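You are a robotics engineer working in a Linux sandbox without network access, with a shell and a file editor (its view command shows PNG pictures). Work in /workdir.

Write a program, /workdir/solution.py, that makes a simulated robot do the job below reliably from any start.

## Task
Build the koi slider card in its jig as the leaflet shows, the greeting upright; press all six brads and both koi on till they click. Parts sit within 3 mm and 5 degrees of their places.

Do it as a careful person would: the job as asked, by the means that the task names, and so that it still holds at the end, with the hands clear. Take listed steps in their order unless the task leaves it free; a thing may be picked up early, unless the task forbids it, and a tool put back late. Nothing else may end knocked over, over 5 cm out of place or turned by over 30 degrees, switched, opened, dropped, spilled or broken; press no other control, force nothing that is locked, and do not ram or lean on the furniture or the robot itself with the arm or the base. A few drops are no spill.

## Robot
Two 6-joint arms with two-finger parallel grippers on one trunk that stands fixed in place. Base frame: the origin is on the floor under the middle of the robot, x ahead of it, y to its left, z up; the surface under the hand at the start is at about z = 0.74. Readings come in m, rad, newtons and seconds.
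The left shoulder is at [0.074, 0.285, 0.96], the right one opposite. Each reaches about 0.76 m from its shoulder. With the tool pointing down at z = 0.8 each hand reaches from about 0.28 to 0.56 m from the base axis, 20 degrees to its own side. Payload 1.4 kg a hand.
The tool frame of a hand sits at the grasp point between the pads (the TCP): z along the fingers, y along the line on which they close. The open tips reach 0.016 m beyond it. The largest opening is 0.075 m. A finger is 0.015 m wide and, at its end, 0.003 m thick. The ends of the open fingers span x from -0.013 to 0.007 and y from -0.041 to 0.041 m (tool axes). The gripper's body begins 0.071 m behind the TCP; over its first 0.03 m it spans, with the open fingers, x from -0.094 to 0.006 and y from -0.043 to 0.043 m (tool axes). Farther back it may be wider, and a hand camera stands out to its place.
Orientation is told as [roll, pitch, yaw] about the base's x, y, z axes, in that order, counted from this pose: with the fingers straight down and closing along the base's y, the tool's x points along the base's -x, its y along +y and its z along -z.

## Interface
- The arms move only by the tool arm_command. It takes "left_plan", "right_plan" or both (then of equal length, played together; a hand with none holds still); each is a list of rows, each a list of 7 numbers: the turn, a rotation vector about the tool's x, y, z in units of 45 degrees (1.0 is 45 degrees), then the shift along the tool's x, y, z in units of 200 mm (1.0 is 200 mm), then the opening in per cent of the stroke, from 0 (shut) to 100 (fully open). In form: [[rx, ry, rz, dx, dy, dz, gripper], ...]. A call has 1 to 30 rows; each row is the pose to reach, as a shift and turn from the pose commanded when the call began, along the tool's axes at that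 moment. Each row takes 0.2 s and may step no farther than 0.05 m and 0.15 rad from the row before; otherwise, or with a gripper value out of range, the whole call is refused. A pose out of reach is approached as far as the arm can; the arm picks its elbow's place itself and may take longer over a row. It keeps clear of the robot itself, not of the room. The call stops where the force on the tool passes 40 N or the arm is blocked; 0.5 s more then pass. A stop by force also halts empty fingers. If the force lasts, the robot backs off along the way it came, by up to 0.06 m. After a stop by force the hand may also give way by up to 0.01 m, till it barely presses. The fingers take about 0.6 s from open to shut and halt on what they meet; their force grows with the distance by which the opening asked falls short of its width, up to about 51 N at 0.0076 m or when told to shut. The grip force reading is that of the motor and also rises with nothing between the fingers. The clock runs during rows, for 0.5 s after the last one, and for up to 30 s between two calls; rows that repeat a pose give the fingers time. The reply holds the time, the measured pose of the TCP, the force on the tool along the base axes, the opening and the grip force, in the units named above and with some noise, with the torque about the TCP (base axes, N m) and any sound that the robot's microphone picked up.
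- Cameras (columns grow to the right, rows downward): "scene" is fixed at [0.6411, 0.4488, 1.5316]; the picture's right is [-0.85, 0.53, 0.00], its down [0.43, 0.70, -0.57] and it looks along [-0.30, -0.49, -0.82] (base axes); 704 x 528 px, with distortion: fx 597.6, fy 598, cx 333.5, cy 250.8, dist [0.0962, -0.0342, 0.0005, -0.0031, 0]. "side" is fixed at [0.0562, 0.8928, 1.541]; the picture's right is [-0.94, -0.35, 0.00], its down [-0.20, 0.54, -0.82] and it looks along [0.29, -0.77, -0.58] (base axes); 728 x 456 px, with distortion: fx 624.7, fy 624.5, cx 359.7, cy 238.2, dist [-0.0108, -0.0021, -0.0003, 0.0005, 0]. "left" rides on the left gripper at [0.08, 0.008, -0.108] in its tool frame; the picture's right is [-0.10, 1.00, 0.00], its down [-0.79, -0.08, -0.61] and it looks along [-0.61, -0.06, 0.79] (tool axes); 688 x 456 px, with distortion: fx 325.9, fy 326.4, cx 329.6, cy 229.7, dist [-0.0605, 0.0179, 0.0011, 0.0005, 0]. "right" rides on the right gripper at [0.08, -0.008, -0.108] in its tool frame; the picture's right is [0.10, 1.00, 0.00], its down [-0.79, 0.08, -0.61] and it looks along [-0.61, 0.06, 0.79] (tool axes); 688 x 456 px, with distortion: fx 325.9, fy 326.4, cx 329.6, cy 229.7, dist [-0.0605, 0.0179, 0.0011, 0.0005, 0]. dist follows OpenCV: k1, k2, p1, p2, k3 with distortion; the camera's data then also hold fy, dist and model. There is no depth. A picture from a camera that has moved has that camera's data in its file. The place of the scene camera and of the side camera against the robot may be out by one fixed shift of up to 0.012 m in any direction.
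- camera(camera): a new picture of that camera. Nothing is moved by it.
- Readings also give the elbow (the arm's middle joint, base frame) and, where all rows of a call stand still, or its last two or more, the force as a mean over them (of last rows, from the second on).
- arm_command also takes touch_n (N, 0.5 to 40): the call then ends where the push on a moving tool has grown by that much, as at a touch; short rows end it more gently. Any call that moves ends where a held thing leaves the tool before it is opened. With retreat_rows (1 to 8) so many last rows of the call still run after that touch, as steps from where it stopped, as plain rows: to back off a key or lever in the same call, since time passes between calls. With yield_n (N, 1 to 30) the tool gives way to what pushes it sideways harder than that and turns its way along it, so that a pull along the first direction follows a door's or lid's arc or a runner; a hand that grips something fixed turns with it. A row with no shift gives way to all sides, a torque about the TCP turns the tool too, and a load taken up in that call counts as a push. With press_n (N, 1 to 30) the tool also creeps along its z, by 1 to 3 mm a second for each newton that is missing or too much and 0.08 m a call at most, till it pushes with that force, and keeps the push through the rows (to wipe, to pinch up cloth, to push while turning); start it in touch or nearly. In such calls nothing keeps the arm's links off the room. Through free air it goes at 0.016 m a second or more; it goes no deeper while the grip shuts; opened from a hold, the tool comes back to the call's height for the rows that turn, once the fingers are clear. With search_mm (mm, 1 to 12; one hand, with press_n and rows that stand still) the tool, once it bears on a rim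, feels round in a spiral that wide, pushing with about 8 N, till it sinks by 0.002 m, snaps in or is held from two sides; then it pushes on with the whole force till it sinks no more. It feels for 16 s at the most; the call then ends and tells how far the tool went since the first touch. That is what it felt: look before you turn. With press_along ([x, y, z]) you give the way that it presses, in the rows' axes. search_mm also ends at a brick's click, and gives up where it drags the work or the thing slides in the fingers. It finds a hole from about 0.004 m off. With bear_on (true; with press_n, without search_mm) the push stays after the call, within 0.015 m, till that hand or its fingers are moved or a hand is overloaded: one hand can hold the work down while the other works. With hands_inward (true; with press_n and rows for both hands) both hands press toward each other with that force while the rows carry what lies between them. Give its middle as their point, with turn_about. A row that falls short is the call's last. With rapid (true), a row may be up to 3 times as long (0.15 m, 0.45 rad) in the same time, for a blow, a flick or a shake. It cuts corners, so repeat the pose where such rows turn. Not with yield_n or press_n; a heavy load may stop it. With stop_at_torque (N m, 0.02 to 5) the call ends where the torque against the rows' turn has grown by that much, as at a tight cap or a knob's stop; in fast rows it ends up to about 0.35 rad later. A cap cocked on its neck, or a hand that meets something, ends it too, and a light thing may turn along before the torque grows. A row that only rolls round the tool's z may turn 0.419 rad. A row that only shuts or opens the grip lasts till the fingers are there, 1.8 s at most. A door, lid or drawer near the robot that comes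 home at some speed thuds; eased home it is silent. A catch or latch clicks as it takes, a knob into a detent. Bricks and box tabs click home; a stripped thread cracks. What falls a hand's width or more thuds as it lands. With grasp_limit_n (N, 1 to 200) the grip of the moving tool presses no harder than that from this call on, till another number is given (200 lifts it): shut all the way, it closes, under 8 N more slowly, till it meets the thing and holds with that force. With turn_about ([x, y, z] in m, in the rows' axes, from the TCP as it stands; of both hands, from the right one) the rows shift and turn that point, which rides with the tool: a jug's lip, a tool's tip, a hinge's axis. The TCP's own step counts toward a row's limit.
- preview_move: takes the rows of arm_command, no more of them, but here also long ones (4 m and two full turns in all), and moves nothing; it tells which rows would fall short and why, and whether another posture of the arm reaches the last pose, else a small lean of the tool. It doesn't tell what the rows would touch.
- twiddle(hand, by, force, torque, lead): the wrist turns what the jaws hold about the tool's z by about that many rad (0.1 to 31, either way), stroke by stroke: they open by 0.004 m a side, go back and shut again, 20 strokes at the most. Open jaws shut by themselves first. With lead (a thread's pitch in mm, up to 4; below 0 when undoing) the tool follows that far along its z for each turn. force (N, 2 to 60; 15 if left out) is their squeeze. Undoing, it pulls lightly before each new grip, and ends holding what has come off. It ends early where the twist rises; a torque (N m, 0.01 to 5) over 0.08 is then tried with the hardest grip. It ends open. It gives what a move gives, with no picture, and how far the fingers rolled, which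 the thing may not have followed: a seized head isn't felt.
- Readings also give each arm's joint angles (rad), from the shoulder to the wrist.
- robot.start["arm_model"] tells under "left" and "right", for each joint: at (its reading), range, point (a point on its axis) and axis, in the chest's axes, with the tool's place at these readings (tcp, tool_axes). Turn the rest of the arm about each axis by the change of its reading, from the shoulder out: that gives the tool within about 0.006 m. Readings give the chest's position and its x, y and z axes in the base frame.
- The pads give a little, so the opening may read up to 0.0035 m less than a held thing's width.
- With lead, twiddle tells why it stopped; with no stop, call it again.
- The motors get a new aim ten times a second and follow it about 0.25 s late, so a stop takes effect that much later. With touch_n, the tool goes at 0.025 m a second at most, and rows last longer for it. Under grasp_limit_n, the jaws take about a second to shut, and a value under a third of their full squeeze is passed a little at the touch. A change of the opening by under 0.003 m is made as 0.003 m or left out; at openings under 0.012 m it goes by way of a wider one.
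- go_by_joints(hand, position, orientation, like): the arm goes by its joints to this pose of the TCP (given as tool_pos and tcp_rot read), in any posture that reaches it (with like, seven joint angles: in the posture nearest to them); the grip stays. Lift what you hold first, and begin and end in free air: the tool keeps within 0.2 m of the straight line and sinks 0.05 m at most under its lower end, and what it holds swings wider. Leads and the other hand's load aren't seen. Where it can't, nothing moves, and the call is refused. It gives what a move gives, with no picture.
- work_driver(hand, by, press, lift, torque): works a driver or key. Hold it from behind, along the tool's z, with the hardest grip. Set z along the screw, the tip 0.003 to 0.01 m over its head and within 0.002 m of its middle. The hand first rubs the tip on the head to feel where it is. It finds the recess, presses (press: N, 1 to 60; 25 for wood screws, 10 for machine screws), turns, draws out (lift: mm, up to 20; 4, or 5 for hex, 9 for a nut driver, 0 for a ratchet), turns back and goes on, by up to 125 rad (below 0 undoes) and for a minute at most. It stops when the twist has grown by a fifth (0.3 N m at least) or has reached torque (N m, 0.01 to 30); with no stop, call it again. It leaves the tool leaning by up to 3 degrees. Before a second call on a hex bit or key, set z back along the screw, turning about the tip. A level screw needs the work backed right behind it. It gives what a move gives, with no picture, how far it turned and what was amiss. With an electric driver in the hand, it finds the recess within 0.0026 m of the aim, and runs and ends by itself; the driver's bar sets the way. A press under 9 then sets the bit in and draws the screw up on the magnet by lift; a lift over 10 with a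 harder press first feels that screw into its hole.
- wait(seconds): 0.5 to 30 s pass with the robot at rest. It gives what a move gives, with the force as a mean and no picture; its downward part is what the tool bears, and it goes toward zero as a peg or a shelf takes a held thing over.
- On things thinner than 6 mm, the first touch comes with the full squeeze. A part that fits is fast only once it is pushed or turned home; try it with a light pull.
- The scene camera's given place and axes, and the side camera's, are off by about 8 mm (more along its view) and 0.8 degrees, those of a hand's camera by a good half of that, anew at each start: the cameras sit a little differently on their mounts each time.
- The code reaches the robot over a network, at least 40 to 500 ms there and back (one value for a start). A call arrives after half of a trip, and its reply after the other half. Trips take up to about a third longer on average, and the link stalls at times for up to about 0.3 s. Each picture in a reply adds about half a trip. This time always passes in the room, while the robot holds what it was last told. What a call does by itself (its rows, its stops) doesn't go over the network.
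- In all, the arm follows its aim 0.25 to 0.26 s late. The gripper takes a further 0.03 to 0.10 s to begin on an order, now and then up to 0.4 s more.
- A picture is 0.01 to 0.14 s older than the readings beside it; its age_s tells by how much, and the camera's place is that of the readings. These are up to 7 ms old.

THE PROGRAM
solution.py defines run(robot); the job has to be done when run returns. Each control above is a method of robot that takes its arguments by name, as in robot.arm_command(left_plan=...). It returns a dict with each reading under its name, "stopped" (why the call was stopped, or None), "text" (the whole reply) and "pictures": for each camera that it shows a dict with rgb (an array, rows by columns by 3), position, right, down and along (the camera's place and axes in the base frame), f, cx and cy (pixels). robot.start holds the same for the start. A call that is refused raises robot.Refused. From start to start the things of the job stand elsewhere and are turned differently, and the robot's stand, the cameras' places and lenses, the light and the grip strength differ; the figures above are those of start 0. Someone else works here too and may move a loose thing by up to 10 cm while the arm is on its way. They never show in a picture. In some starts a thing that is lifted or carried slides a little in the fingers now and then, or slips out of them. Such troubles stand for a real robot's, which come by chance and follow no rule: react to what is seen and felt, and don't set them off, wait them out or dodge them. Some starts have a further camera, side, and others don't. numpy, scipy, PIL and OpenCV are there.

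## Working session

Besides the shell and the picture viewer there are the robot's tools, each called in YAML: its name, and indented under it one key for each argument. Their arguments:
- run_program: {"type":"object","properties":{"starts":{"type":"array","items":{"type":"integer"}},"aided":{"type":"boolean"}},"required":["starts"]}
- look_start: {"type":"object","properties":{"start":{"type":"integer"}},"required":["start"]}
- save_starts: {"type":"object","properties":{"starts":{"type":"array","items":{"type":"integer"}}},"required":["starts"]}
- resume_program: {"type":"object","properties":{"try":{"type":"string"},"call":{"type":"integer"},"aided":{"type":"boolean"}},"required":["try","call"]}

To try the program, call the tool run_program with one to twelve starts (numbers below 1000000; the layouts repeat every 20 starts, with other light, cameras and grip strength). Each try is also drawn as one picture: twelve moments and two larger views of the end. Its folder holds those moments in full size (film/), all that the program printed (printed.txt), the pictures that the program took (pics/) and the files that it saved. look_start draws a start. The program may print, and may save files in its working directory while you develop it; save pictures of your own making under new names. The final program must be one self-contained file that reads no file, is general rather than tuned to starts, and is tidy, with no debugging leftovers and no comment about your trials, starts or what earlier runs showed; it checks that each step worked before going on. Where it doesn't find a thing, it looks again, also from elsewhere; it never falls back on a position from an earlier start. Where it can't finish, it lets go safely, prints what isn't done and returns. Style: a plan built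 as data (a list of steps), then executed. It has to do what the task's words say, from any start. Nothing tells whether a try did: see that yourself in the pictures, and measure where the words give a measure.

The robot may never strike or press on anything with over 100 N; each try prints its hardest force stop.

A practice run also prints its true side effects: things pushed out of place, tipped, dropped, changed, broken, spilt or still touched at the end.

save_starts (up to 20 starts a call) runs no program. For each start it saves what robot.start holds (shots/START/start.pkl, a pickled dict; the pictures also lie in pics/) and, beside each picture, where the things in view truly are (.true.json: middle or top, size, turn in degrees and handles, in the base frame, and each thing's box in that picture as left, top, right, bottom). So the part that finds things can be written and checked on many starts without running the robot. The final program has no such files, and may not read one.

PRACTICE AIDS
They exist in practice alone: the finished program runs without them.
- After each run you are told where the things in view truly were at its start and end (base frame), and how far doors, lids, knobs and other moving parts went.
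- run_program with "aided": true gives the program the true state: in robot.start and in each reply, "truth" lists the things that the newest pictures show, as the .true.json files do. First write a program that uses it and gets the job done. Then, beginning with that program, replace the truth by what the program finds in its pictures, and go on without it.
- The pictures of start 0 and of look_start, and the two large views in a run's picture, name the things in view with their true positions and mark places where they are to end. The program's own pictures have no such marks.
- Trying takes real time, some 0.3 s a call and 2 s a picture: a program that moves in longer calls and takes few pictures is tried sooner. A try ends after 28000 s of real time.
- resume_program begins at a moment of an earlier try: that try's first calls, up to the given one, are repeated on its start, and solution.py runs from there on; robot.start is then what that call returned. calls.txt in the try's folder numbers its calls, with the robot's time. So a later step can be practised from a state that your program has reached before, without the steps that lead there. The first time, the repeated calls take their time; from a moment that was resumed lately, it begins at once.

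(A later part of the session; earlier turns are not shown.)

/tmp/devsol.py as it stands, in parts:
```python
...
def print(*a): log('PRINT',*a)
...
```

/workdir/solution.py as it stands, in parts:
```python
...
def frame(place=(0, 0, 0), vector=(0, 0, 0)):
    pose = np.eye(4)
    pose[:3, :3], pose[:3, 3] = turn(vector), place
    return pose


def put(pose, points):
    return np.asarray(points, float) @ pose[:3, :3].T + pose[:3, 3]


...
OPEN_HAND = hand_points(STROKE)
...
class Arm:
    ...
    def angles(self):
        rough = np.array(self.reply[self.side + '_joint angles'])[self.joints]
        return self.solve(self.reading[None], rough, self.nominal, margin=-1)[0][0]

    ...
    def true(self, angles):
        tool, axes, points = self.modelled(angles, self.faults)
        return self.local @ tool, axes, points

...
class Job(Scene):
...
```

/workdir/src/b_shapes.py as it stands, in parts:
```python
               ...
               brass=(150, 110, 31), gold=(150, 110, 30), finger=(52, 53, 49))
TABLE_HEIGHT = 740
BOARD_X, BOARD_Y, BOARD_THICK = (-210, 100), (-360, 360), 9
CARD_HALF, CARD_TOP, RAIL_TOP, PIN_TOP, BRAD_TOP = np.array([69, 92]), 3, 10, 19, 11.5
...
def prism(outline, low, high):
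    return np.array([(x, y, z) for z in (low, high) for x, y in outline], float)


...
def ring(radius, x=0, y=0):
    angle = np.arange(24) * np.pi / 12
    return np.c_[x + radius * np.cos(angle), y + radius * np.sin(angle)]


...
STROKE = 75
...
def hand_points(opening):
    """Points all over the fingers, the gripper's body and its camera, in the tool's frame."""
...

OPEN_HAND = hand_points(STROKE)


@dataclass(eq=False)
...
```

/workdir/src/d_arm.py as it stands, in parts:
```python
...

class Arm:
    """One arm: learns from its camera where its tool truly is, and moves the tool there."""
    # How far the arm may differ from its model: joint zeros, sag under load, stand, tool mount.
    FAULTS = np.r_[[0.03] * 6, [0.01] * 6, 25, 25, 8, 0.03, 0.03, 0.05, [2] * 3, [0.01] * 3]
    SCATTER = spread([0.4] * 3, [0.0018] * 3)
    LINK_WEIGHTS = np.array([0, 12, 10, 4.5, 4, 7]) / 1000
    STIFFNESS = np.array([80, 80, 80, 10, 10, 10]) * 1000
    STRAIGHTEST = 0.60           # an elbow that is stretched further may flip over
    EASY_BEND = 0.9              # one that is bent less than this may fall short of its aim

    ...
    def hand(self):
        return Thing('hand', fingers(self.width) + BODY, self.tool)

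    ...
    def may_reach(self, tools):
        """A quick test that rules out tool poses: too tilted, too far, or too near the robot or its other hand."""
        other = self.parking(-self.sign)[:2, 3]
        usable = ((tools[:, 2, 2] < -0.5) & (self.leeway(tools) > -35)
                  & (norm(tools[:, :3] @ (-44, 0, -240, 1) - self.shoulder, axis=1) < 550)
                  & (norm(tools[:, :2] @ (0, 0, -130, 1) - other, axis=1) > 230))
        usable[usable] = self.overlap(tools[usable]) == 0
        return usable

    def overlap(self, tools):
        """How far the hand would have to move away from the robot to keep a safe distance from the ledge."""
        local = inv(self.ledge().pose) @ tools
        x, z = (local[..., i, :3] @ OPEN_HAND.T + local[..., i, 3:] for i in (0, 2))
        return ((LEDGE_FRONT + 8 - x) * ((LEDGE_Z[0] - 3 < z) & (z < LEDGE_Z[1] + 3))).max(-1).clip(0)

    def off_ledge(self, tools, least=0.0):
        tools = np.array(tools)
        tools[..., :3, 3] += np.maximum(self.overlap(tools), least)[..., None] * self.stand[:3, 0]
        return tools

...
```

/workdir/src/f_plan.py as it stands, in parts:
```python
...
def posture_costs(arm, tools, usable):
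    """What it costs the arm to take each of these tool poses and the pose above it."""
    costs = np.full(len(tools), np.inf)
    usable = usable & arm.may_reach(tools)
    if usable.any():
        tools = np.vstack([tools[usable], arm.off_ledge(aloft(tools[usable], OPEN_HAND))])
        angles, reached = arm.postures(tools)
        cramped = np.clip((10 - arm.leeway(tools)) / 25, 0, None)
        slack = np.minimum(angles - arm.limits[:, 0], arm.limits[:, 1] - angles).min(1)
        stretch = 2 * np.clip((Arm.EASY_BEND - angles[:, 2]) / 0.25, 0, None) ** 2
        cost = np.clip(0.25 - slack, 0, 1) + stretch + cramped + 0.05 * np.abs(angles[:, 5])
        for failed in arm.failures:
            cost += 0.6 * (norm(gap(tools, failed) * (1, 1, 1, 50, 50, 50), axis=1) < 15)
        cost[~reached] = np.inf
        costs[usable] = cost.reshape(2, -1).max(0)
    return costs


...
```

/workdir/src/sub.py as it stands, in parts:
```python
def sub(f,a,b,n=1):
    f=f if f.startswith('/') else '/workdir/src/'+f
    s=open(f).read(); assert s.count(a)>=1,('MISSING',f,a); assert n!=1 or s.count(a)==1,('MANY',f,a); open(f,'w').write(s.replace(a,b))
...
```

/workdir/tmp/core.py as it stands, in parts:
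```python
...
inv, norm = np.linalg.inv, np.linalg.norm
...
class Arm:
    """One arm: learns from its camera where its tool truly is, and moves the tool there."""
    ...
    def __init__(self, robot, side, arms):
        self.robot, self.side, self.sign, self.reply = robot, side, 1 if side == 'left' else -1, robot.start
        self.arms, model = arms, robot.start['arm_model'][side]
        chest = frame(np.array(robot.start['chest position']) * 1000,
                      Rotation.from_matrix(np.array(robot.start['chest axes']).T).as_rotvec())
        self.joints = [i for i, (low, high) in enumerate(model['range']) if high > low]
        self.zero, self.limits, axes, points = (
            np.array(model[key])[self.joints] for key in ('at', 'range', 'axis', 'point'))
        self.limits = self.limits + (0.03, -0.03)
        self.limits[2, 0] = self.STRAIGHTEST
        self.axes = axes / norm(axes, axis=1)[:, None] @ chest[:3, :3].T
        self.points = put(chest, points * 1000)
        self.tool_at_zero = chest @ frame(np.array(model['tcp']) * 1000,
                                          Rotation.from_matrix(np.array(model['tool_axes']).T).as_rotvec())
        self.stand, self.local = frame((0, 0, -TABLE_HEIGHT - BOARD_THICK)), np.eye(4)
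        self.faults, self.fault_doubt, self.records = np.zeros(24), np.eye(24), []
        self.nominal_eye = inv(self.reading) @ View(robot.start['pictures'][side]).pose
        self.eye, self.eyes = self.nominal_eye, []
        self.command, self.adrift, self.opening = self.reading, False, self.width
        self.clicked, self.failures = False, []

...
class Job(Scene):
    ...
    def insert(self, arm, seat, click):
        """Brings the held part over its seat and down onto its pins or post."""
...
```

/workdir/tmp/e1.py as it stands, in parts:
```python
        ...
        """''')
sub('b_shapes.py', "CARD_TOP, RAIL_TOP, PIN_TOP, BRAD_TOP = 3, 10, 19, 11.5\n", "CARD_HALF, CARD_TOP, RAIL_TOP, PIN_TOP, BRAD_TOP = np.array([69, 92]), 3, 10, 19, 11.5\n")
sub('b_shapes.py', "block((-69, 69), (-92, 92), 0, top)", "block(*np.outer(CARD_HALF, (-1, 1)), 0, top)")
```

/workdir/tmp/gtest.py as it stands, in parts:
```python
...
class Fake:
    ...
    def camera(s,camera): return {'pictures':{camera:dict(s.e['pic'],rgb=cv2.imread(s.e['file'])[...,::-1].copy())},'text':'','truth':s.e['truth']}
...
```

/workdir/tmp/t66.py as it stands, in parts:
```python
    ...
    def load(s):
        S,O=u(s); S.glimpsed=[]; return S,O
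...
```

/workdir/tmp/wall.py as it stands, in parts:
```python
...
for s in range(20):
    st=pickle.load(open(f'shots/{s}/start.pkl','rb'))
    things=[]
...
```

View /workdir/tmp/walls.png

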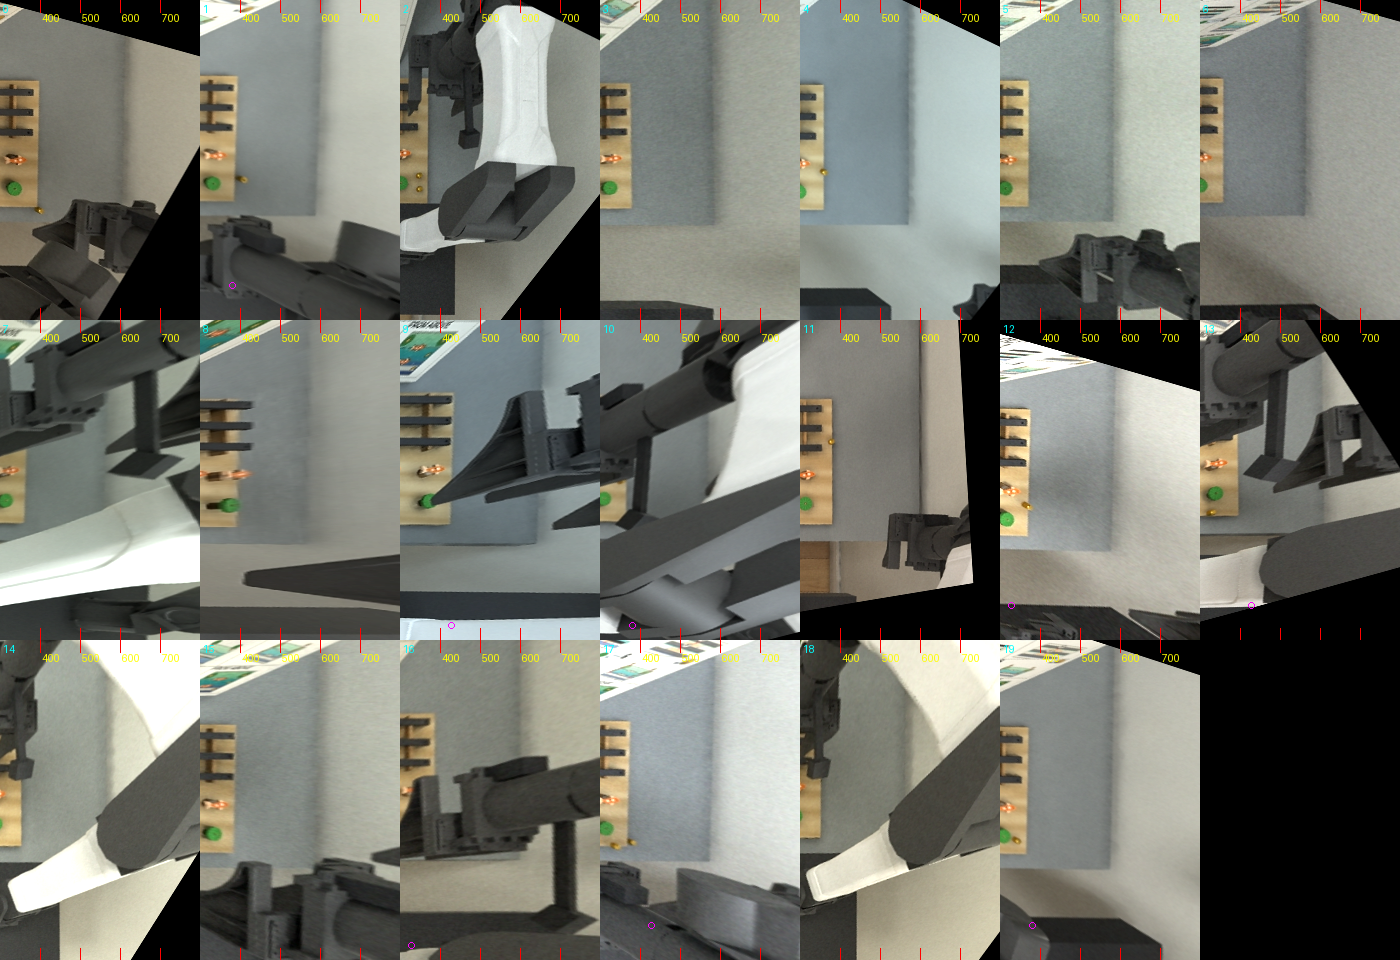

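```bash
cd /workdir; cat > tmp/probe_job.py <<'E'


def run(robot):
    np.set_printoptions(precision=1, suppress=True)
    print(robot.start['text'][:900])
    job = Job(robot)
    arm = job.arms[1]
    arm.stand = frame((-487, -145, -749))
    tool, axes, points = arm.true(arm.angles[None])
    print('angles', np.round(arm.angles, 3).tolist())
    print('tool', np.round(tool[0], 2).tolist())
    print('points', np.round(points[0]).tolist())
    print('hand y min', put(tool[0], OPEN_HAND)[:, 1].min())
    robot.camera(camera='scene')
    robot.camera(camera='right')
E
cd src; cat build.py; python3 build.py ../tmp/probe_job.py; cd ..; tail -15 solution.py
```

```text
import sys,glob
def core(): return ''.join(open(f).read() for f in sorted(glob.glob('/workdir/src/[a-r]_*.py')))
if __name__=='__main__':
    s=core(); open('/workdir/tmp/core.py','w').write(s)
    for f in sys.argv[1:]: s+='\n\n'+open(f).read()
    open('/workdir/solution.py','w').write(s)


def run(robot):
    np.set_printoptions(precision=1, suppress=True)
    print(robot.start['text'][:900])
    job = Job(robot)
    arm = job.arms[1]
    arm.stand = frame((-487, -145, -749))
    tool, axes, points = arm.true(arm.angles[None])
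    print('angles', np.round(arm.angles, 3).tolist())
    print('tool', np.round(tool[0], 2).tolist())
    print('points', np.round(points[0]).tolist())
    print('hand y min', put(tool[0], OPEN_HAND)[:, 1].min())
    robot.camera(camera='scene')
    robot.camera(camera='right')
```

resume_program:
  try: "059_start317"
  call: 1155

```text
start 317: the program crashed; ended at 2208 s after 0 calls; force stops 0; side effects: none; picture: runs/060_start317/film.png
truly, at the start (base frame, m): black spacer strip middle [0.559, -0.1, 0.761], turned -90.0 degrees; black spacer strip middle [0.511, -0.1, 0.761], turned -90.0 degrees; black spacer strip middle [0.463, -0.1, 0.761], turned -90.0 degrees; mint green inked band middle [0.472, 0.39, 0.76], turned -90.0 degrees; teal inked band middle [0.397, 0.39, 0.76], turned -90.0 degrees; blue inked band middle [0.547, 0.39, 0.76], turned -90.0 degrees; greeting banner middle [0.327, 0.39, 0.76], turned -90.0 degrees; lily pad middle [0.327, -0.045, 0.76], turned -90.0 degrees; white slider middle [0.377, 0.259, 0.755], turned 159.0 degrees; lily pad middle [0.327, -0.145, 0.76], turned -90.0 degrees; white slider middle [0.38, 0.2, 0.755], turned 20.0 degrees; orange koi middle [0.397, -0.042, 0.761], turned -90.0 degrees; orange koi middle [0.397, -0.142, 0.761], turned -90.0 degrees; gold brad middle [0.265, 0.445, 0.745], turned 126.0 degrees; gold brad middle [0.6, 0.134, 0.745], turned 14.0 degrees; gold brad middle [0.263, 0.292, 0.745], turned 45.0 degrees
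truly, at the end (base frame, m): black spacer strip middle [0.444, 0.146, 0.754], turned -90.0 degrees; black spacer strip middle [0.488, 0.146, 0.754], turned -90.0 degrees; black spacer strip middle [0.531, 0.145, 0.754], turned -90.0 degrees; mint green inked band middle [0.532, 0.146, 0.757], turned -90.0 degrees; teal inked band middle [0.487, 0.146, 0.757], turned -90.0 degrees; blue inked band middle [0.444, 0.146, 0.757], turned -90.0 degrees; greeting banner middle [0.444, 0.146, 0.76], turned -90.0 degrees; lily pad middle [0.532, 0.071, 0.76], turned -98.0 degrees; white slider middle [0.51, 0.145, 0.758], turned 94.0 degrees; lily pad middle [0.531, 0.219, 0.76], turned -89.0 degrees; white slider middle [0.465, 0.145, 0.758], turned 5.0 degrees; orange koi middle [0.397, -0.042, 0.761], turned -90.0 degrees; orange koi middle [0.396, -0.141, 0.761], turned -90.0 degrees; gold brad middle [0.487, 0.219, 0.765], turned 64.0 degrees; gold brad middle [0.383, 0.145, 0.754], turned -12.0 degrees; gold brad middle [0.531, 0.071, 0.768], turned -90.0 degrees
time: 2207.8
left_tool_pos: [0.2425, 0.4464, 0.9872]
left_tcp_rot: [-0.004, 0.006, 0.061]
left_force: [0.2, -1.1, -0.2]
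left_moment: [0.0, 0.01, 0.03]
left_width: 0.0747
left_grasp_force: 0.1
left_joint angles: [-0.581, 0.002, 0.0, 1.798, 1.349, 1.571, -0.52]
left_elbow: [0.077, 0.3108, 1.224]
right_tool_pos: [0.3342, -0.3023, 0.8291]
right_tcp_rot: [0.056, 0.36, -1.1]
right_force: [0.6, 1.3, 0.5]
right_moment: [0.0, 0.0, 0.0]
right_width: 0.0749
right_grasp_force: 0.0
right_joint angles: [-0.297, 0.475, 0.0, 1.99, 0.892, 1.276, 0.78]
right_elbow: [0.1942, -0.3411, 1.1947]
right joints allow a turn about the tool's z of: [1.222, -2.967]
the right forearm leant on something, up to 30 N
chest position: [0.0001, 0.0, 0.9599]
chest axes: [[1.0, 0.0, 0.0], [0.0, 1.0, -0.0001], [0.0, 0.0001, 1.0]]
stops so far: 1
stopped in row 13 (right hand): the arm was blocked (forearm on something outside
Traceback (most recent call last):
  File "solution.py", line 2012, in run
    job = Job(robot)
  File "solution.py", line 1001, in __init__
    self.arms += [Arm(robot, side, self.arms) for side in ('left', 'right')]
                  ~~~^^^^^^^^^^^^^^^^^^^^^^^^
  File "solution.py", line 624, in __init__
    self.nominal_eye = inv(self.reading) @ View(robot.start['pictures'][side]).pose
                                                ~~~~~~~~~~~~~~~~~~~~~~~^^^^^^
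KeyError: 'left'
```

```bash
cd /workdir; cp tmp/sol_059.py solution.py; cat > tmp/probe2.py <<'E'
import pickle,sys
sys.path.insert(0,'tmp')
from core import *
np.set_printoptions(precision=1, suppress=True)
class R: pass
r=R(); r.start=pickle.load(open('shots/17/start.pkl','rb'))
job=Job(r); arm=job.arms[1]; arm.stand=frame((-487,-145,-749))
a=np.array([-0.297, 0.475, 0.0, 1.99, 0.892, 1.276, 0.78])[arm.joints]
tool,axes,pts=arm.true(a[None])
print(tool[0]); print(pts[0]); print(axes[0]); print('hand ymin',put(tool[0],OPEN_HAND)[:,1].min())
print('in tool', put(inv(tool[0]),pts[0]))
a=arm.angles; tool,axes,pts=arm.true(a[None]); print(a,put(inv(tool[0]),pts[0]))
E
python3 tmp/probe2.py; ls runs/060_start317 runs/060_start317/film; grep -l -r "leant" runs/*/log.txt runs/*/printed.txt 2>/dev/null | head; grep -h -r "blocked" runs/*/printed.txt | sed 's/.*(stopped/(stopped/' | sort | uniq -c
```

```text
[[  -0.4    0.9   -0.1 -153.3]
 [   0.8    0.4    0.3 -447.1]
 [   0.4    0.1   -0.9   80. ]
 [   0.     0.     0.     1. ]]
[[-427.1 -444.9  170.1]
 [-408.  -450.7  211. ]
 [-292.6 -486.1  445.7]
 [-101.1 -544.7  292.3]
 [ -79.3 -551.3  211.6]
 [-120.1 -528.1  187. ]]
[[ 0.   0.   1. ]
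 [ 0.3  1.  -0. ]
 [ 0.3  1.  -0. ]
 [ 0.3  1.  -0. ]
 [-0.9  0.3  0.2]
 [-0.1  0.3 -0.9]]
hand ymin -595.6066642323378
in tool [[ 150.  -240.3  -53.2]
 [ 151.4 -223.6  -95.5]
 [ 155.3 -123.3 -339.6]
 [ -28.9   15.2 -237.1]
 [ -72.2   27.8 -166.4]
 [ -44.1   -0.  -131. ]]
[0.8 0.4 1.4 1.3 1.6 0.8] [[ 212.4 -287.1   41.8]
 [ 199.2 -272.     0.9]
 [ 125.  -187.3 -237.8]
 [ -43.7    0.3 -240.3]
 [ -70.5   29.4 -166.4]
 [ -44.1   -0.  -131. ]]
runs/060_start317:
calls.txt
film
film.png
printed.txt
solution.py

runs/060_start317/film:
00_0s.png
01_62s.png
02_119s.png
03_201s.png
04_320s.png
05_492s.png
06_790s.png
07_973s.png
08_1199s.png
09_1475s.png
10_1816s.png
11_2208s.png
runs/060_start317/printed.txt
      1 (stopped in row 13 (right hand): the arm was blocked (forearm on something outside); the commanded pose is now the measured one)
      1 (stopped in row 14 (right hand): the arm was blocked (forearm on something outside); the commanded pose is now the measured one)
      1 stopped in row 13 (right hand): the arm was blocked (forearm on something outside
```

View /workdir/runs/060_start317/film.png

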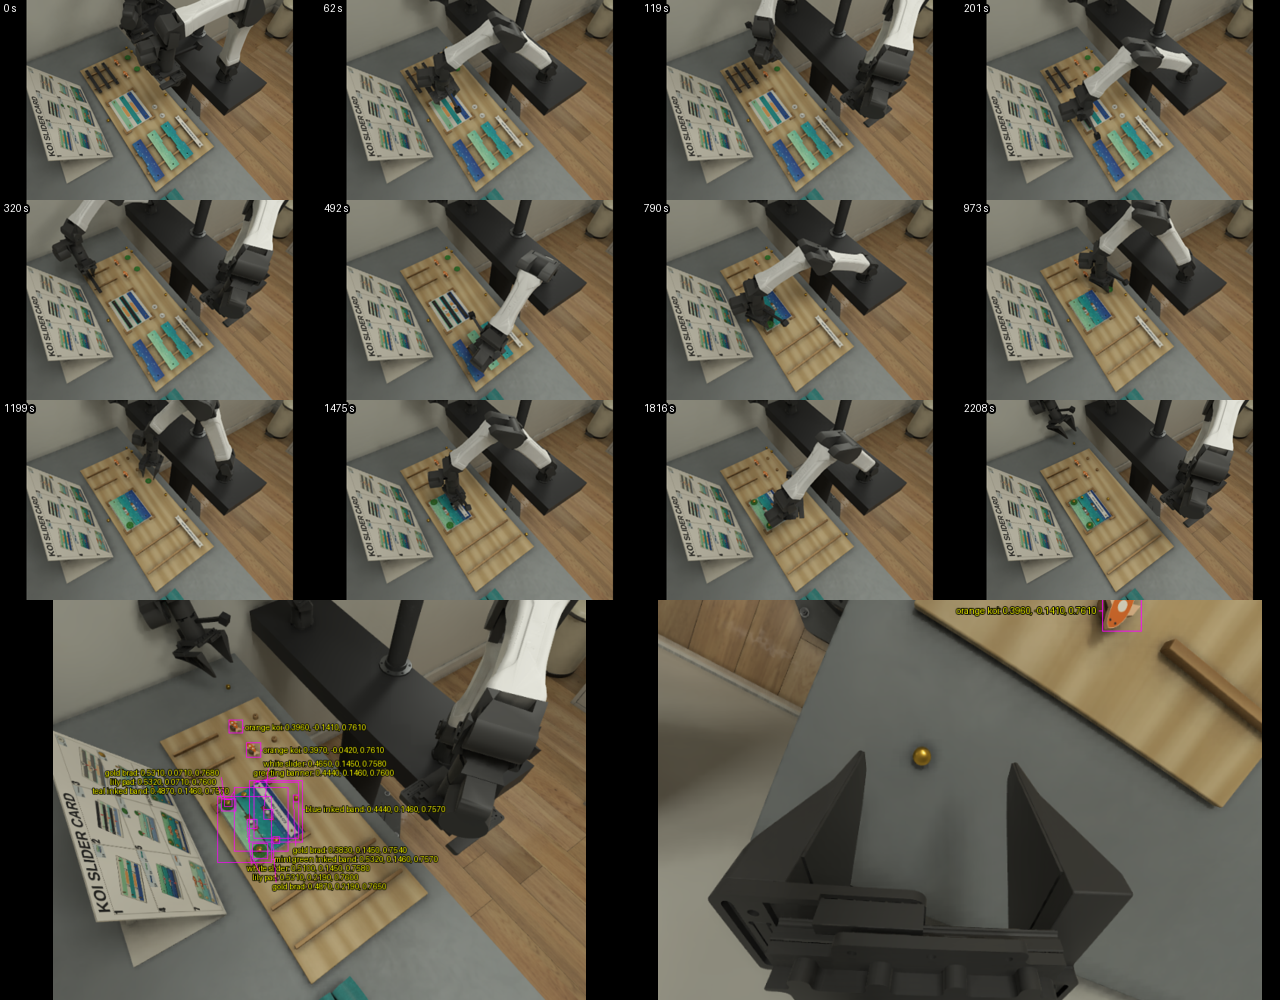

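```bash
cd /workdir; grep -l "blocked" runs/*/printed.txt; grep -B3 "blocked" runs/0[0-5][0-8]*/printed.txt runs/0[0-4]9*/printed.txt | cut -c1-220 | head; cat tmp/dev.py; ls tmp/*_job.py
```

```text
runs/009_start6/printed.txt
runs/059_start317/printed.txt
runs/060_start317/printed.txt
runs/009_start6/printed.txt-    ~~~~~~~~~^^^^^^^^^^^^^^^^^^^^^^^
runs/009_start6/printed.txt-  File "solution.py", line 550, in play
runs/009_start6/printed.txt-    raise Trouble(f"the {self.side} arm was stopped ({self.reply['stopped'] or 'out of reach'})")
runs/009_start6/printed.txt:<run_path>.Trouble: the right arm was stopped (stopped in row 14 (right hand): the arm was blocked (forearm on something outside); the commanded pose is now the measured one)
import pickle, time, os, builtins
np.set_printoptions(precision=2,suppress=True,linewidth=170)
LOG=[]; T0=time.time()
def log(*a):
    LOG.append('%3d '%REC.n+' '.join(str(x) for x in a))
class Recorder:
    def __init__(s,robot):
        s.r=robot; s.start=robot.start; s.Refused=robot.Refused; s.calls=[]; s.n=0; s.truth=robot.start.get('truth')
    def __getattr__(s,name):
        def f(**kw):
            s.n+=1; rep=getattr(s.r,name)(**kw)
            lite=dict(rep)
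            if 'pictures' in rep: lite['pictures']={k:{a:b for a,b in v.items() if a!='rgb'} for k,v in rep['pictures'].items()}
            if rep.get('truth'): s.truth=rep['truth']
            s.calls.append((name,kw,lite))
            extra=[l for l in rep['text'].split('\n') if not l.startswith(('left_','right_','time','chest','left joints','right joints','head pan'))]
            if name!='camera' and extra: log('   >>',' | '.join(extra)[:300])
            return rep
        return f
def fs(v): return '['+' '.join('%g'%(x+0) for x in np.round(v,1))+']'
def f6(d): return fs(np.asarray(d)*([1,1,1,1e3,1e3,1e3] if len(d)==6 else 1))
def p6(T): return fs(np.r_[T[:3,3],np.degrees(Rotation.from_matrix(T[:3,:3]).as_euler('xyz'))])
_learn=Arm.learn
def learn(self,fit):
    before=self.modelled(self.angles[None],self.faults)[0][0]; b2=self.tool; _learn(self,fit)
    log('cam',self.side,'seen',fit.seen,'sup %.2f'%fit.support,'model err',f6(gap(before,self.tool)),'local err',f6(gap(b2,self.tool)[:3]))
Arm.learn=learn
_run=globals().get('run')
def dev(robot,body):
    global REC
    REC=Recorder(robot)
    try: body(REC)
    except Exception:
        import traceback; log(traceback.format_exc()); print('EXC',traceback.format_exc()[-300:])
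    finally:
        log('cpu %.0f real %.0f'%(time.process_time(),time.time()-T0))
        if not type(robot).__name__=='Replay':
            pickle.dump(({k:v for k,v in robot.start.items()},REC.calls),open('rec.pkl','wb')); open('log.txt','w').write('\n'.join(LOG)+'\n')
tmp/probe_job.py
tmp/x_job.py
```

```bash
cd /workdir; cat runs/*/log.txt | grep -o ">> .*" | tr '|' '\n' | sed 's/>> //; s/^ *//; s/[-0-9.]\+/N/g' | cut -c1-110 | sort | uniq -c | sort -rn | head -30; grep -l -E "leant|struck|brush" runs/*/log.txt; ls runs/*/rec.pkl | wc -l; ls -d runs/*/ | wc -l; ls runs/*/rec.pkl | sed 's/_start.*//' | uniq -c | tr '\n' ' '; cat tmp/x_job.py; ls tmp/*.py | tr '\n' ' '
```

```text
   6958 stops so far: N
    690 head pan, tilt: [N, N]
    646 heard: snap
    323 stops so far: N, the hardest at N N
    310 every row is in reach
    250 right hand would fall short: row N (row N: the arm would meet the robot's body; short by N m and N rad; no cle
    159 left hand would fall short: row N (row N: the arm would meet the robot's body; short by N m and N rad; no clea
     61 stops so far: N 
     52 heard: snap 
     24 stopped in row N (left hand): the arm was blocked; the commanded pose is now the measured one
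     19 stopped in row N (right hand): the arm was blocked; the commanded pose is now the measured one
     14 stopped in row N (right hand): the arm was blocked (hand on something outside); the commanded pose is now the 
     11 left hand out of reach, approached as far as the arm can: row N (row N: the arm would meet the other arm; shor
      9 stopped in row N (left hand): the held thing left the tool; the commanded pose is now the measured one
      8 stops so far: N, the hardest at N N 
      8 stopped in row N (right hand): the held thing left the tool; the commanded pose is now the measured one
      8 stopped in row N (left hand): the arm was blocked (hand on something outside); the commanded pose is now the m
      8 right hand out of reach, approached as far as the arm can: row N (row N: the arm would meet the robot's body; 
      5 head pan, tilt: [N, N] 
      2 stopped in row N (right hand): the force on the tool passed its limit at N N (the readings are from after the 
      2 heard: thud
      1 stopped in row N (left hand): the force on the tool passed its limit at N N (the readings are from after the s
      1 right hand would fall short: row N (row N: the arm would meet the robot's body; short by N m and N rad; anothe
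      1 right hand out of reach, approached as far as the arm can: row N (row N: the arm can't take that pose from thi
141
201
      2 runs/011       1 runs/012       1 runs/017       1 runs/018       1 runs/019       2 runs/020       1 runs/021       1 runs/022       1 runs/023       1 runs/024       1 runs/025       1 runs/026       6 runs/027       3 runs/028       8 runs/029       1 runs/030      12 runs/031       1 runs/032       1 runs/033       2 runs/034       1 runs/035       1 runs/036      12 runs/037      10 runs/039       4 runs/041       1 runs/042       4 runs/043       2 runs/044       1 runs/045      12 runs/046      12 runs/047      12 runs/048      12 runs/050       1 runs/051       1 runs/052       1 runs/053       6 runs/055 OFF=None
def tru(part):
    if not REC.truth: return ''
    global OFF
    if OFF is None:
        c=[t for t in REC.start['truth'] if 'banner' in t['name']] or None
        if c is None: return ''
        OFF=np.array(c[0]['centre'])*1000-(-160,245,11.5)
    key={'strip':'strip','mint band':'mint','teal band':'teal','blue band':'blue'}.get(part.kind,part.kind)
    c=part.corners(); loc=put(inv(part.pose),c); mid=put(part.pose,(loc.min(0)+loc.max(0))/2)
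    ts=[t for t in REC.truth if key in t['name']]
    if not ts: return ''
    t=min(ts,key=lambda t:norm(np.array(t['centre'])*1000-OFF-mid)); d=np.array(t['centre'])*1000-OFF-mid
    return '' if norm(d)>30 else 'TRUE-est %s %s'%(f6(d),'y%.0f t%.0f'%(t.get('yaw',0),t.get('tilt',0)))
def wrap(cls,name,after,before=None):
    f=getattr(cls,name)
    def g(self,*a,**k):
        b=before(self,*a,**k) if before else None
        r=f(self,*a,**k); after(self,r,b,*a,**k); return r
    setattr(cls,name,g)
DEPTH=[0]
def _b(self,*a,**k): DEPTH[0]+=1
def _a(self,r,b,view): DEPTH[0]-=1; log('  update missing',self.missing())
wrap(Scene,'update',_a,_b)
def _a(self,r,b,part,step): DEPTH[0]-=1; log('  located',r,part.kind,p6(part.pose),tru(part))
wrap(Job,'locate',_a,_b)
def _a(self,r,b,view,part,doubt,reaches):
    if not DEPTH[0]: log('  fit',part.kind,'seen',r.seen,'sup %.2f'%r.support,p6(part.pose),'moved',f6(gap(b,part.pose)),tru(part))
wrap(Scene,'fit_part',_a,lambda s,v,p,d,r:p.pose)
wrap(Arm,'lower',lambda s,r,b,g,*a,**k:log('  lower left %.1f'%r,'calls',REC.n-b,'miss',f6(gap(s.tool,g)),'lag %.1f'%gap(s.command,s.reading)[2],'Fz',s.push),lambda *a,**k:REC.n)
wrap(Arm,'press',lambda s,r,b,p,f:log('  press',f,'F',s.reply[s.side+'_force'],'tool',p6(s.tool@DOWN),'w %.1f'%s.width))
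wrap(Arm,'grip',lambda s,r,b,o,**k:log('  grip',o,'width %.1f'%s.width,'force',s.reply[s.side+'_grasp_force']))
_cm=next_move
def next_move(scene,parts,seats,*a,**k):
    t=time.process_time(); m=_cm(scene,parts,seats,*a,**k)
    if m is None: log('=== no move',parts[0].kind)
    else: log('===',m.part.kind,m.arm.side,'at',p6(m.part.pose),m.action.upper(),'cost %.2f'%m.cost,'grip',p6(m.part.pose@m.hold@DOWN),'seat',p6(m.seat),'release',p6(m.seat@m.hold@DOWN),'%.1fs'%(time.process_time()-t))
    return m
_init=Job.__init__
def _i(self,robot):
    global S
    S=self; _init(self,robot)
Job.__init__=_i
def _a(s,r,b,*a):
    for t in s.loose if not a else []: log('   known',t.kind,p6(t.pose),t.seen,tru(t))
wrap(Scene,'survey',_a)
STATES={}
class _P(pickle.Pickler):
    def persistent_id(s,o):
        if isinstance(o,Recorder): return 'robot'
        if isinstance(o,type) and o.__name__ in('Job','Arm','Thing','Move'): return o.__name__
    def reducer_override(s,o):
        if type(o).__name__ in('Job','Arm','Thing','Move'): return (copyreg._reconstructor,(type(o),object,None),o.__dict__)
        return NotImplemented
class _U(pickle.Unpickler):
    def persistent_load(s,p): return REC if p=='robot' else globals()[p]
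import io,copyreg,zlib,base64
def _b(self,step):
    keep=[a.reply for a in self.arms]
    for a in self.arms: a.reply={k:v for k,v in a.reply.items() if k not in('pictures','truth')}
    b=io.BytesIO(); _P(b).dump((self,OFF)); STATES[PLAN.index(step)]=(REC.n,b.getvalue()); log('##### step',PLAN.index(step),step.kind,step.where)
    for a,r in zip(self.arms,keep): a.reply=r
    if type(REC.r).__name__!='Replay': pickle.dump(STATES,open('states.pkl','wb'))
wrap(Job,'do',lambda *a:None,_b)
def resumed(robot):
    global S,OFF
    S,OFF=_U(io.BytesIO(zlib.decompress(base64.b64decode(BLOB)))).load()
    for t in S.things[1:]: t.solids=SHAPES[t.kind]
    pass
    for step in PLAN[FIRST:LAST]:
        if not S.do(step): print('not done',step); break
_print=print
def print(*a): log('PRINT',*a)
_run=run
def run(robot): dev(robot,resumed if 'BLOB' in globals() else _run)

wrap(Arm,'sweep',lambda s,r,b,g:log('  sweep miss',f6(gap(s.tool,g)),'F',s.reply[s.side+'_force']))
tmp/ba.py tmp/ban.py tmp/ban2.py tmp/base.py tmp/bases.py tmp/blk.py tmp/blk2.py tmp/blk3.py tmp/blk4.py tmp/blob.py tmp/bs.py tmp/cal.py tmp/cal2.py tmp/core.py tmp/ct1.py tmp/dev.py tmp/e1.py tmp/e2.py tmp/e3.py tmp/e4.py tmp/elb.py tmp/explore.py tmp/far.py tmp/far2.py tmp/far3.py tmp/fb.py tmp/fing.py tmp/gb.py tmp/gb2.py tmp/gb3.py tmp/geo.py tmp/geo2.py tmp/gtest.py tmp/gv.py tmp/gview.py tmp/hl.py tmp/ink.py tmp/ins.py tmp/jk.py tmp/jl.py tmp/jl2.py tmp/kin.py tmp/lf.py tmp/lf2.py tmp/looks.py tmp/mixt.py tmp/mkgrips.py tmp/mont.py tmp/ov.py tmp/ov2.py tmp/picks.py tmp/plantest.py tmp/plat.py tmp/plat2.py tmp/probe2.py tmp/probe_job.py tmp/prof.py tmp/pv.py tmp/pv2.py tmp/pv3.py tmp/pv4.py tmp/pv5.py tmp/pv6.py tmp/q1.py tmp/q2.py tmp/q3.py tmp/q4.py tmp/rd.py tmp/reach.py tmp/replay.py tmp/rp.py tmp/rt.py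 tmp/rt2.py tmp/rt3.py tmp/sl1.py tmp/sl2.py tmp/sl3.py tmp/sl4.py tmp/slides.py tmp/sol_049.py tmp/sol_054.py tmp/sol_059.py tmp/st.py tmp/survtest.py tmp/t1.py tmp/t10.py tmp/t11.py tmp/t12.py tmp/t2.py tmp/t3.py tmp/t4.py tmp/t5.py tmp/t50.py tmp/t53.py tmp/t56.py tmp/t6.py tmp/t66.py tmp/t7.py tmp/t8.py tmp/t9.py tmp/tipc.py tmp/tipd.py tmp/tipv.py tmp/tipv2.py tmp/tk.py tmp/tk2.py tmp/tk3.py tmp/tk4.py tmp/trace.py tmp/views.py tmp/vis.py tmp/vw.py tmp/wall.py tmp/x_blob.py tmp/x_catch.py tmp/x_ctl.py tmp/x_exp.py tmp/x_exp2.py tmp/x_exp3.py tmp/x_fing.py tmp/x_job.py tmp/x_lag.py tmp/x_model.py tmp/x_prev.py tmp/x_res285.py tmp/x_res285b.py tmp/x_survey.py tmp/x_tip.py tmp/x_touch.py 
```

```bash
cd /workdir; cat > tmp/wall2.py <<'E'
import pickle,sys,glob,json,re
sys.path.insert(0,'tmp')
from core import *
np.set_printoptions(precision=0, suppress=True)
O={0:(487,-55),1:(487,95),2:(387,-55),3:(587,-55),4:(537,-5),5:(487,-5),6:(587,95),7:(487,-5),8:(537,-5),9:(537,145),10:(537,95),11:(537,-55),12:(487,45),13:(487,145),14:(437,-55),15:(437,-55),16:(537,45),17:(487,145),18:(437,-55),19:(487,95)}
class R: pass
rows=[]
for f in sorted(glob.glob('runs/0[3-5]*/rec.pkl')):
    s=int(re.search(r'start(\d+)',f).group(1))%20
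    st,calls=pickle.load(open(f,'rb'))
    if 'left' not in st.get('pictures',{}) or 'arm_model' not in st: continue
    r=R(); r.start=st
    try: arm=Arm(r,'right',[])
    except Exception as e: continue
    arm.stand=frame((-O[s][0],-O[s][1],-749))
    A=np.array([st['right_joint angles']]+[c[2]['right_joint angles'] for c in calls if 'right_joint angles' in c[2]])[:,arm.joints]
    tool,_,pts=arm.true(A)
    hy=((tool[:,1,:3]@OPEN_HAND.T).min(1)+tool[:,1,3]); jy=pts[:,2:,1].min(1)
    rows.append((jy[1:].min(),hy[1:].min(),jy[0],hy[0],s,f.split('/')[1],jy[1:].argmin(),hy[1:].argmin()))
for r in sorted(rows)[:14]: print([round(x) if isinstance(x,float) else x for x in r])
print()
for r in sorted(rows,key=lambda r:r[1])[:14]: print([round(x) if isinstance(x,float) else x for x in r])
print('start poses')
for s in range(20):
    r=R(); r.start=pickle.load(open(f'shots/{s}/start.pkl','rb')); arm=Arm(r,'right',[]); arm.stand=frame((-O[s][0],-O[s][1],-749))
    tool,_,pts=arm.true(arm.angles[None]); print(s,round(pts[0,2:,1].min()),round(put(tool[0],OPEN_HAND)[:,1].min()),end=' | ')
E
python3 tmp/wall2.py
```

```text
[-540, -590, -540, -590, 19, '050_start299', np.int64(0), np.int64(0)]
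[-536, -586, -536, -586, 19, '047_start259', np.int64(0), np.int64(0)]
[-536, -586, -536, -586, 19, '048_start279', np.int64(0), np.int64(0)]
[-536, -586, -536, -586, 19, '039_start159', np.int64(0), np.int64(0)]
[-530, -575, -530, -575, 16, '050_start296', np.int64(0), np.int64(0)]
[-529, -574, -529, -574, 16, '048_start276', np.int64(0), np.int64(0)]
[-528, -573, -528, -573, 16, '031_start116', np.int64(0), np.int64(0)]
[-527, -572, -527, -572, 16, '039_start156', np.int64(0), np.int64(0)]
[-512, -541, -348, -250, 1, '050_start301', np.int64(535), np.int64(535)]
[-511, -552, -511, -552, 7, '050_start287', np.int64(0), np.int64(0)]
[-510, -532, -332, -255, 10, '037_start130', np.int64(548), np.int64(548)]
[-509, -537, -230, -237, 11, '037_start131', np.int64(589), np.int64(589)]
[-502, -544, -502, -544, 4, '037_start124', np.int64(0), np.int64(0)]
[-501, -521, -244, -288, 2, '031_start102', np.int64(476), np.int64(476)]

[-540, -590, -540, -590, 19, '050_start299', np.int64(0), np.int64(0)]
[-536, -586, -536, -586, 19, '047_start259', np.int64(0), np.int64(0)]
[-536, -586, -536, -586, 19, '048_start279', np.int64(0), np.int64(0)]
[-536, -586, -536, -586, 19, '039_start159', np.int64(0), np.int64(0)]
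[-530, -575, -530, -575, 16, '050_start296', np.int64(0), np.int64(0)]
[-529, -574, -529, -574, 16, '048_start276', np.int64(0), np.int64(0)]
[-528, -573, -528, -573, 16, '031_start116', np.int64(0), np.int64(0)]
[-527, -572, -527, -572, 16, '039_start156', np.int64(0), np.int64(0)]
[-511, -552, -511, -552, 7, '050_start287', np.int64(0), np.int64(0)]
[-502, -544, -502, -544, 4, '037_start124', np.int64(0), np.int64(0)]
[-499, -542, -499, -542, 4, '046_start244', np.int64(0), np.int64(0)]
[-512, -541, -348, -250, 1, '050_start301', np.int64(535), np.int64(535)]
[-509, -537, -230, -237, 11, '037_start131', np.int64(589), np.int64(589)]
[-510, -532, -332, -255, 10, '037_start130', np.int64(548), np.int64(548)]
start poses
0 -229 -234 | 1 -344 -243 | 2 -268 -332 | 3 -469 -508 | 4 -499 -541 | 5 -266 -217 | 6 -331 -223 | 7 -265 -253 | 8 -280 -288 | 9 -381 -273 | 10 -364 -312 | 11 -463 -504 | 12 -326 -327 | 13 -381 -273 | 14 -228 -231 | 15 -228 -232 | 16 -529 -574 | 17 -346 -223 | 18 -231 -239 | 19 -536 -586 | 
```

```bash
cd /workdir; rm -rf tmp/src_bak7; cp -r src tmp/src_bak7; cd src; cat sub.py; cat > ../tmp/e_wall.py <<'E'
from sub import sub
sub('b_shapes.py', "TABLE_HEIGHT = 740\n", "TABLE_HEIGHT, TABLE_END = 740, -570          # a wall stands just beyond its right end\n")
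sub('b_shapes.py', "OPEN_HAND = hand_points(STROKE)\n", "OPEN_HAND = hand_points(STROKE)\nHAND_AND_WRIST = np.vstack([OPEN_HAND, prism(ring(50, -44), -260, -130)])\n")
sub('d_arm.py', '''class Arm:
''', '''def overhang(tools):
    """How far the hand or the wrist would stand out over the table's end, towards the wall."""
    return (TABLE_END - tools[..., 1, 3] - (tools[..., 1, :3] @ HAND_AND_WRIST.T).min(-1)).clip(0)


class Arm:
''')
sub('d_arm.py', '''too tilted, too far, or too near the robot or its other hand."""''', '''too tilted, too far, too near the robot, its other hand or the wall."""''')
sub('d_arm.py', "        usable[usable] = self.overlap(tools[usable]) == 0\n", "        usable[usable] = self.overlap(tools[usable]) + overhang(tools[usable]) == 0\n")
sub('d_arm.py', '''    def off_ledge(self, tools, least=0.0):
        tools = np.array(tools)
        tools[..., :3, 3] += np.maximum(self.overlap(tools), least)[..., None] * self.stand[:3, 0]
''', '''    def kept_clear(self, tools, least=0.0):
        """The tool poses shifted off the ledge, at least so far, and off the wall."""
        tools = np.array(tools)
        tools[..., :3, 3] += np.maximum(self.overlap(tools), least)[..., None] * self.stand[:3, 0]
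        tools[..., 1, 3] += overhang(tools)
''')
E
PYTHONPATH=. python3 ../tmp/e_wall.py; sed -i 's/off_ledge/kept_clear/g' d_arm.py f_plan.py e_scene.py g_job.py; python3 build.py; cd ..; diff tmp/sol_059.py solution.py; awk 'length>120' solution.py
```

```text
def sub(f,a,b,n=1):
    f=f if f.startswith('/') else '/workdir/src/'+f
    s=open(f).read(); assert s.count(a)>=1,('MISSING',f,a); assert n!=1 or s.count(a)==1,('MANY',f,a); open(f,'w').write(s.replace(a,b))
def between(f,a,b,new):
    f=f if f.startswith('/') else '/workdir/src/'+f
    s=open(f).read(); i=s.index(a); j=s.index(b,i) if b else len(s); open(f,'w').write(s[:i]+new+s[j:])
73c73
< TABLE_HEIGHT = 740
---
> TABLE_HEIGHT, TABLE_END = 740, -570          # a wall stands just beyond its right end
207a208
> HAND_AND_WRIST = np.vstack([OPEN_HAND, prism(ring(50, -44), -260, -130)])
597a599,603
> def overhang(tools):
>     """How far the hand or the wrist would stand out over the table's end, towards the wall."""
>     return (TABLE_END - tools[..., 1, 3] - (tools[..., 1, :3] @ HAND_AND_WRIST.T).min(-1)).clip(0)
> 
> 
738c744
<         """A quick test that rules out tool poses: too tilted, too far, or too near the robot or its other hand."""
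---
>         """A quick test that rules out tool poses: too tilted, too far, too near the robot, its other hand or the wall."""
743c749
<         usable[usable] = self.overlap(tools[usable]) == 0
---
>         usable[usable] = self.overlap(tools[usable]) + overhang(tools[usable]) == 0
752c758,759
<     def off_ledge(self, tools, least=0.0):
---
>     def kept_clear(self, tools, least=0.0):
>         """The tool poses shifted off the ledge, at least so far, and off the wall."""
754a762
>         tools[..., 1, 3] += overhang(tools)
837c845
<         angles, reached = self.solve(self.off_ledge([goal]), self.angles, self.true)
---
>         angles, reached = self.solve(self.kept_clear([goal]), self.angles, self.true)
860c868
<         poses = self.off_ledge(poses, wanted - leeway)
---
>         poses = self.kept_clear(poses, wanted - leeway)
1368c1376
<         tools = np.vstack([tools[usable], arm.off_ledge(aloft(tools[usable], OPEN_HAND))])
---
>         tools = np.vstack([tools[usable], arm.kept_clear(aloft(tools[usable], OPEN_HAND))])
        """A quick test that rules out tool poses: too tilted, too far, too near the robot, its other hand or the wall."""
```

```bash
cd /workdir/src; sed -i 's/too tilted, too far, too near the robot, its other hand or the wall\./too tilted, too far, or near the robot, other hand or wall./' d_arm.py; python3 build.py; cd ..; awk 'length>120' solution.py; cat tmp/plantest.py; nproc
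```

```text
import sys,pickle,json,glob,time,os
from core import *
import core
OFFS={0:(0,0),1:(0,150),2:(-100,0),3:(100,0),4:(50,50),5:(0,50),6:(100,150),7:(0,50),8:(50,50),9:(50,200),10:(50,150),11:(50,0),12:(0,100),13:(0,200),14:(-50,0),15:(-50,0),16:(50,100),17:(0,200),18:(-50,0),19:(0,150)}
def truth(k):
    T={}
    for f in glob.glob(f'../shots/{k}/pics/*.true.json'):
        for t in json.load(open(f))['things']: T[(t['name'],tuple(t['centre']))]=t
    return list(T.values())
def make(k):
    class R: pass
    r=R(); r.start=pickle.load(open(f'../shots/{k}/start.pkl','rb')); S=Job(r)
    c=np.array([487+OFFS[k][0],-55+OFFS[k][1],749.])
    for a in S.arms: a.stand=frame(-c)
    def add(n,x,y,z): S.loose.append(Thing(n,SHAPES[n],frame((x,y,z))))
    if os.path.exists(f'found_{k}.pkl'):
        S.loose=[Thing(n,SHAPES[n],p) for n,p in pickle.load(open(f'found_{k}.pkl','rb'))]; return S
    for x in (-24,24,72): add('strip',x,-245,10)
    for n,x in (('banner',-160),('teal band',-90),('mint band',-15),('blue band',60)): add(n,x,245,10)
    for y in (-190,-290): add('koi',-90,y,8); add('lily pad',-160,y,10)
    for t in truth(k):
        for n in ('slider','brad'):
            if n in t['name']: p=np.array(t['centre'])*1000-c; add(n,p[0],p[1],0 if p[2]>2 else -9)
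    return S
def ang(T):
    R=(T@DOWN)[:3,:3]; return 'l%.0f r%.0f'%(np.degrees(np.arctan2(-T[2,0],-T[2,2])),np.degrees(np.arcsin(T[2,1])))
def desc(m):
    a,b=m.part.pose@m.hold,m.seat@m.hold; q,_=m.arm.postures([a,b],0)
    return '%s%s%s c%.1f y%.0f %s%s e%.0f/%.0f'%(m.part.kind[:4],m.arm.side[0].upper(),'' if m.action=='seat' and tilt(m.seat)<0.01 else m.action+'>(%.0f,%.0f t%.0f)'%(*m.seat[:2,3],np.degrees(tilt(m.seat))),m.cost,m.hold[1,3],ang(a),'' if ang(a)==ang(b) else '/'+ang(b),*(100*q[:,2]))
if __name__=='__main__':
  for k in eval(sys.argv[1]):
    S=make(k); out=[]; t=time.time()
    for st in PLAN[:19]:
      for _ in range(7):
        parts=[p for p in S.loose if p.kind==st.kind]
        if not parts: break
        m=next_move(S,parts,frame(st.seat))
        if m is None: out.append(st.kind+' NONE '+str(parts[0].pose[:3,3].round())); p=parts[0]
        else: out.append(desc(m)); p=m.part; S.working=m.arm
        if m is None or m.action=='seat': S.loose.remove(p); p.pose=frame(st.seat); S.built.append(p); break
        p.pose=m.seat
        if p.kind=='brad' and m.action!='shove':
            if tilt(p.pose)<0.6: p.pose=frame((*m.seat[:2,3],0))
            elif 1.4<tilt(p.pose)<2:
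                z=p.pose[:3,2]; R=turn(np.array([-z[1],z[0],0])/norm(z[:2])*np.pi/2); p.pose=p.pose.copy(); p.pose[:3,:3]=R; p.pose[2,3]=7
    print(k,'%.0fs'%(time.time()-t),' | '.join(out),flush=True)
2
```

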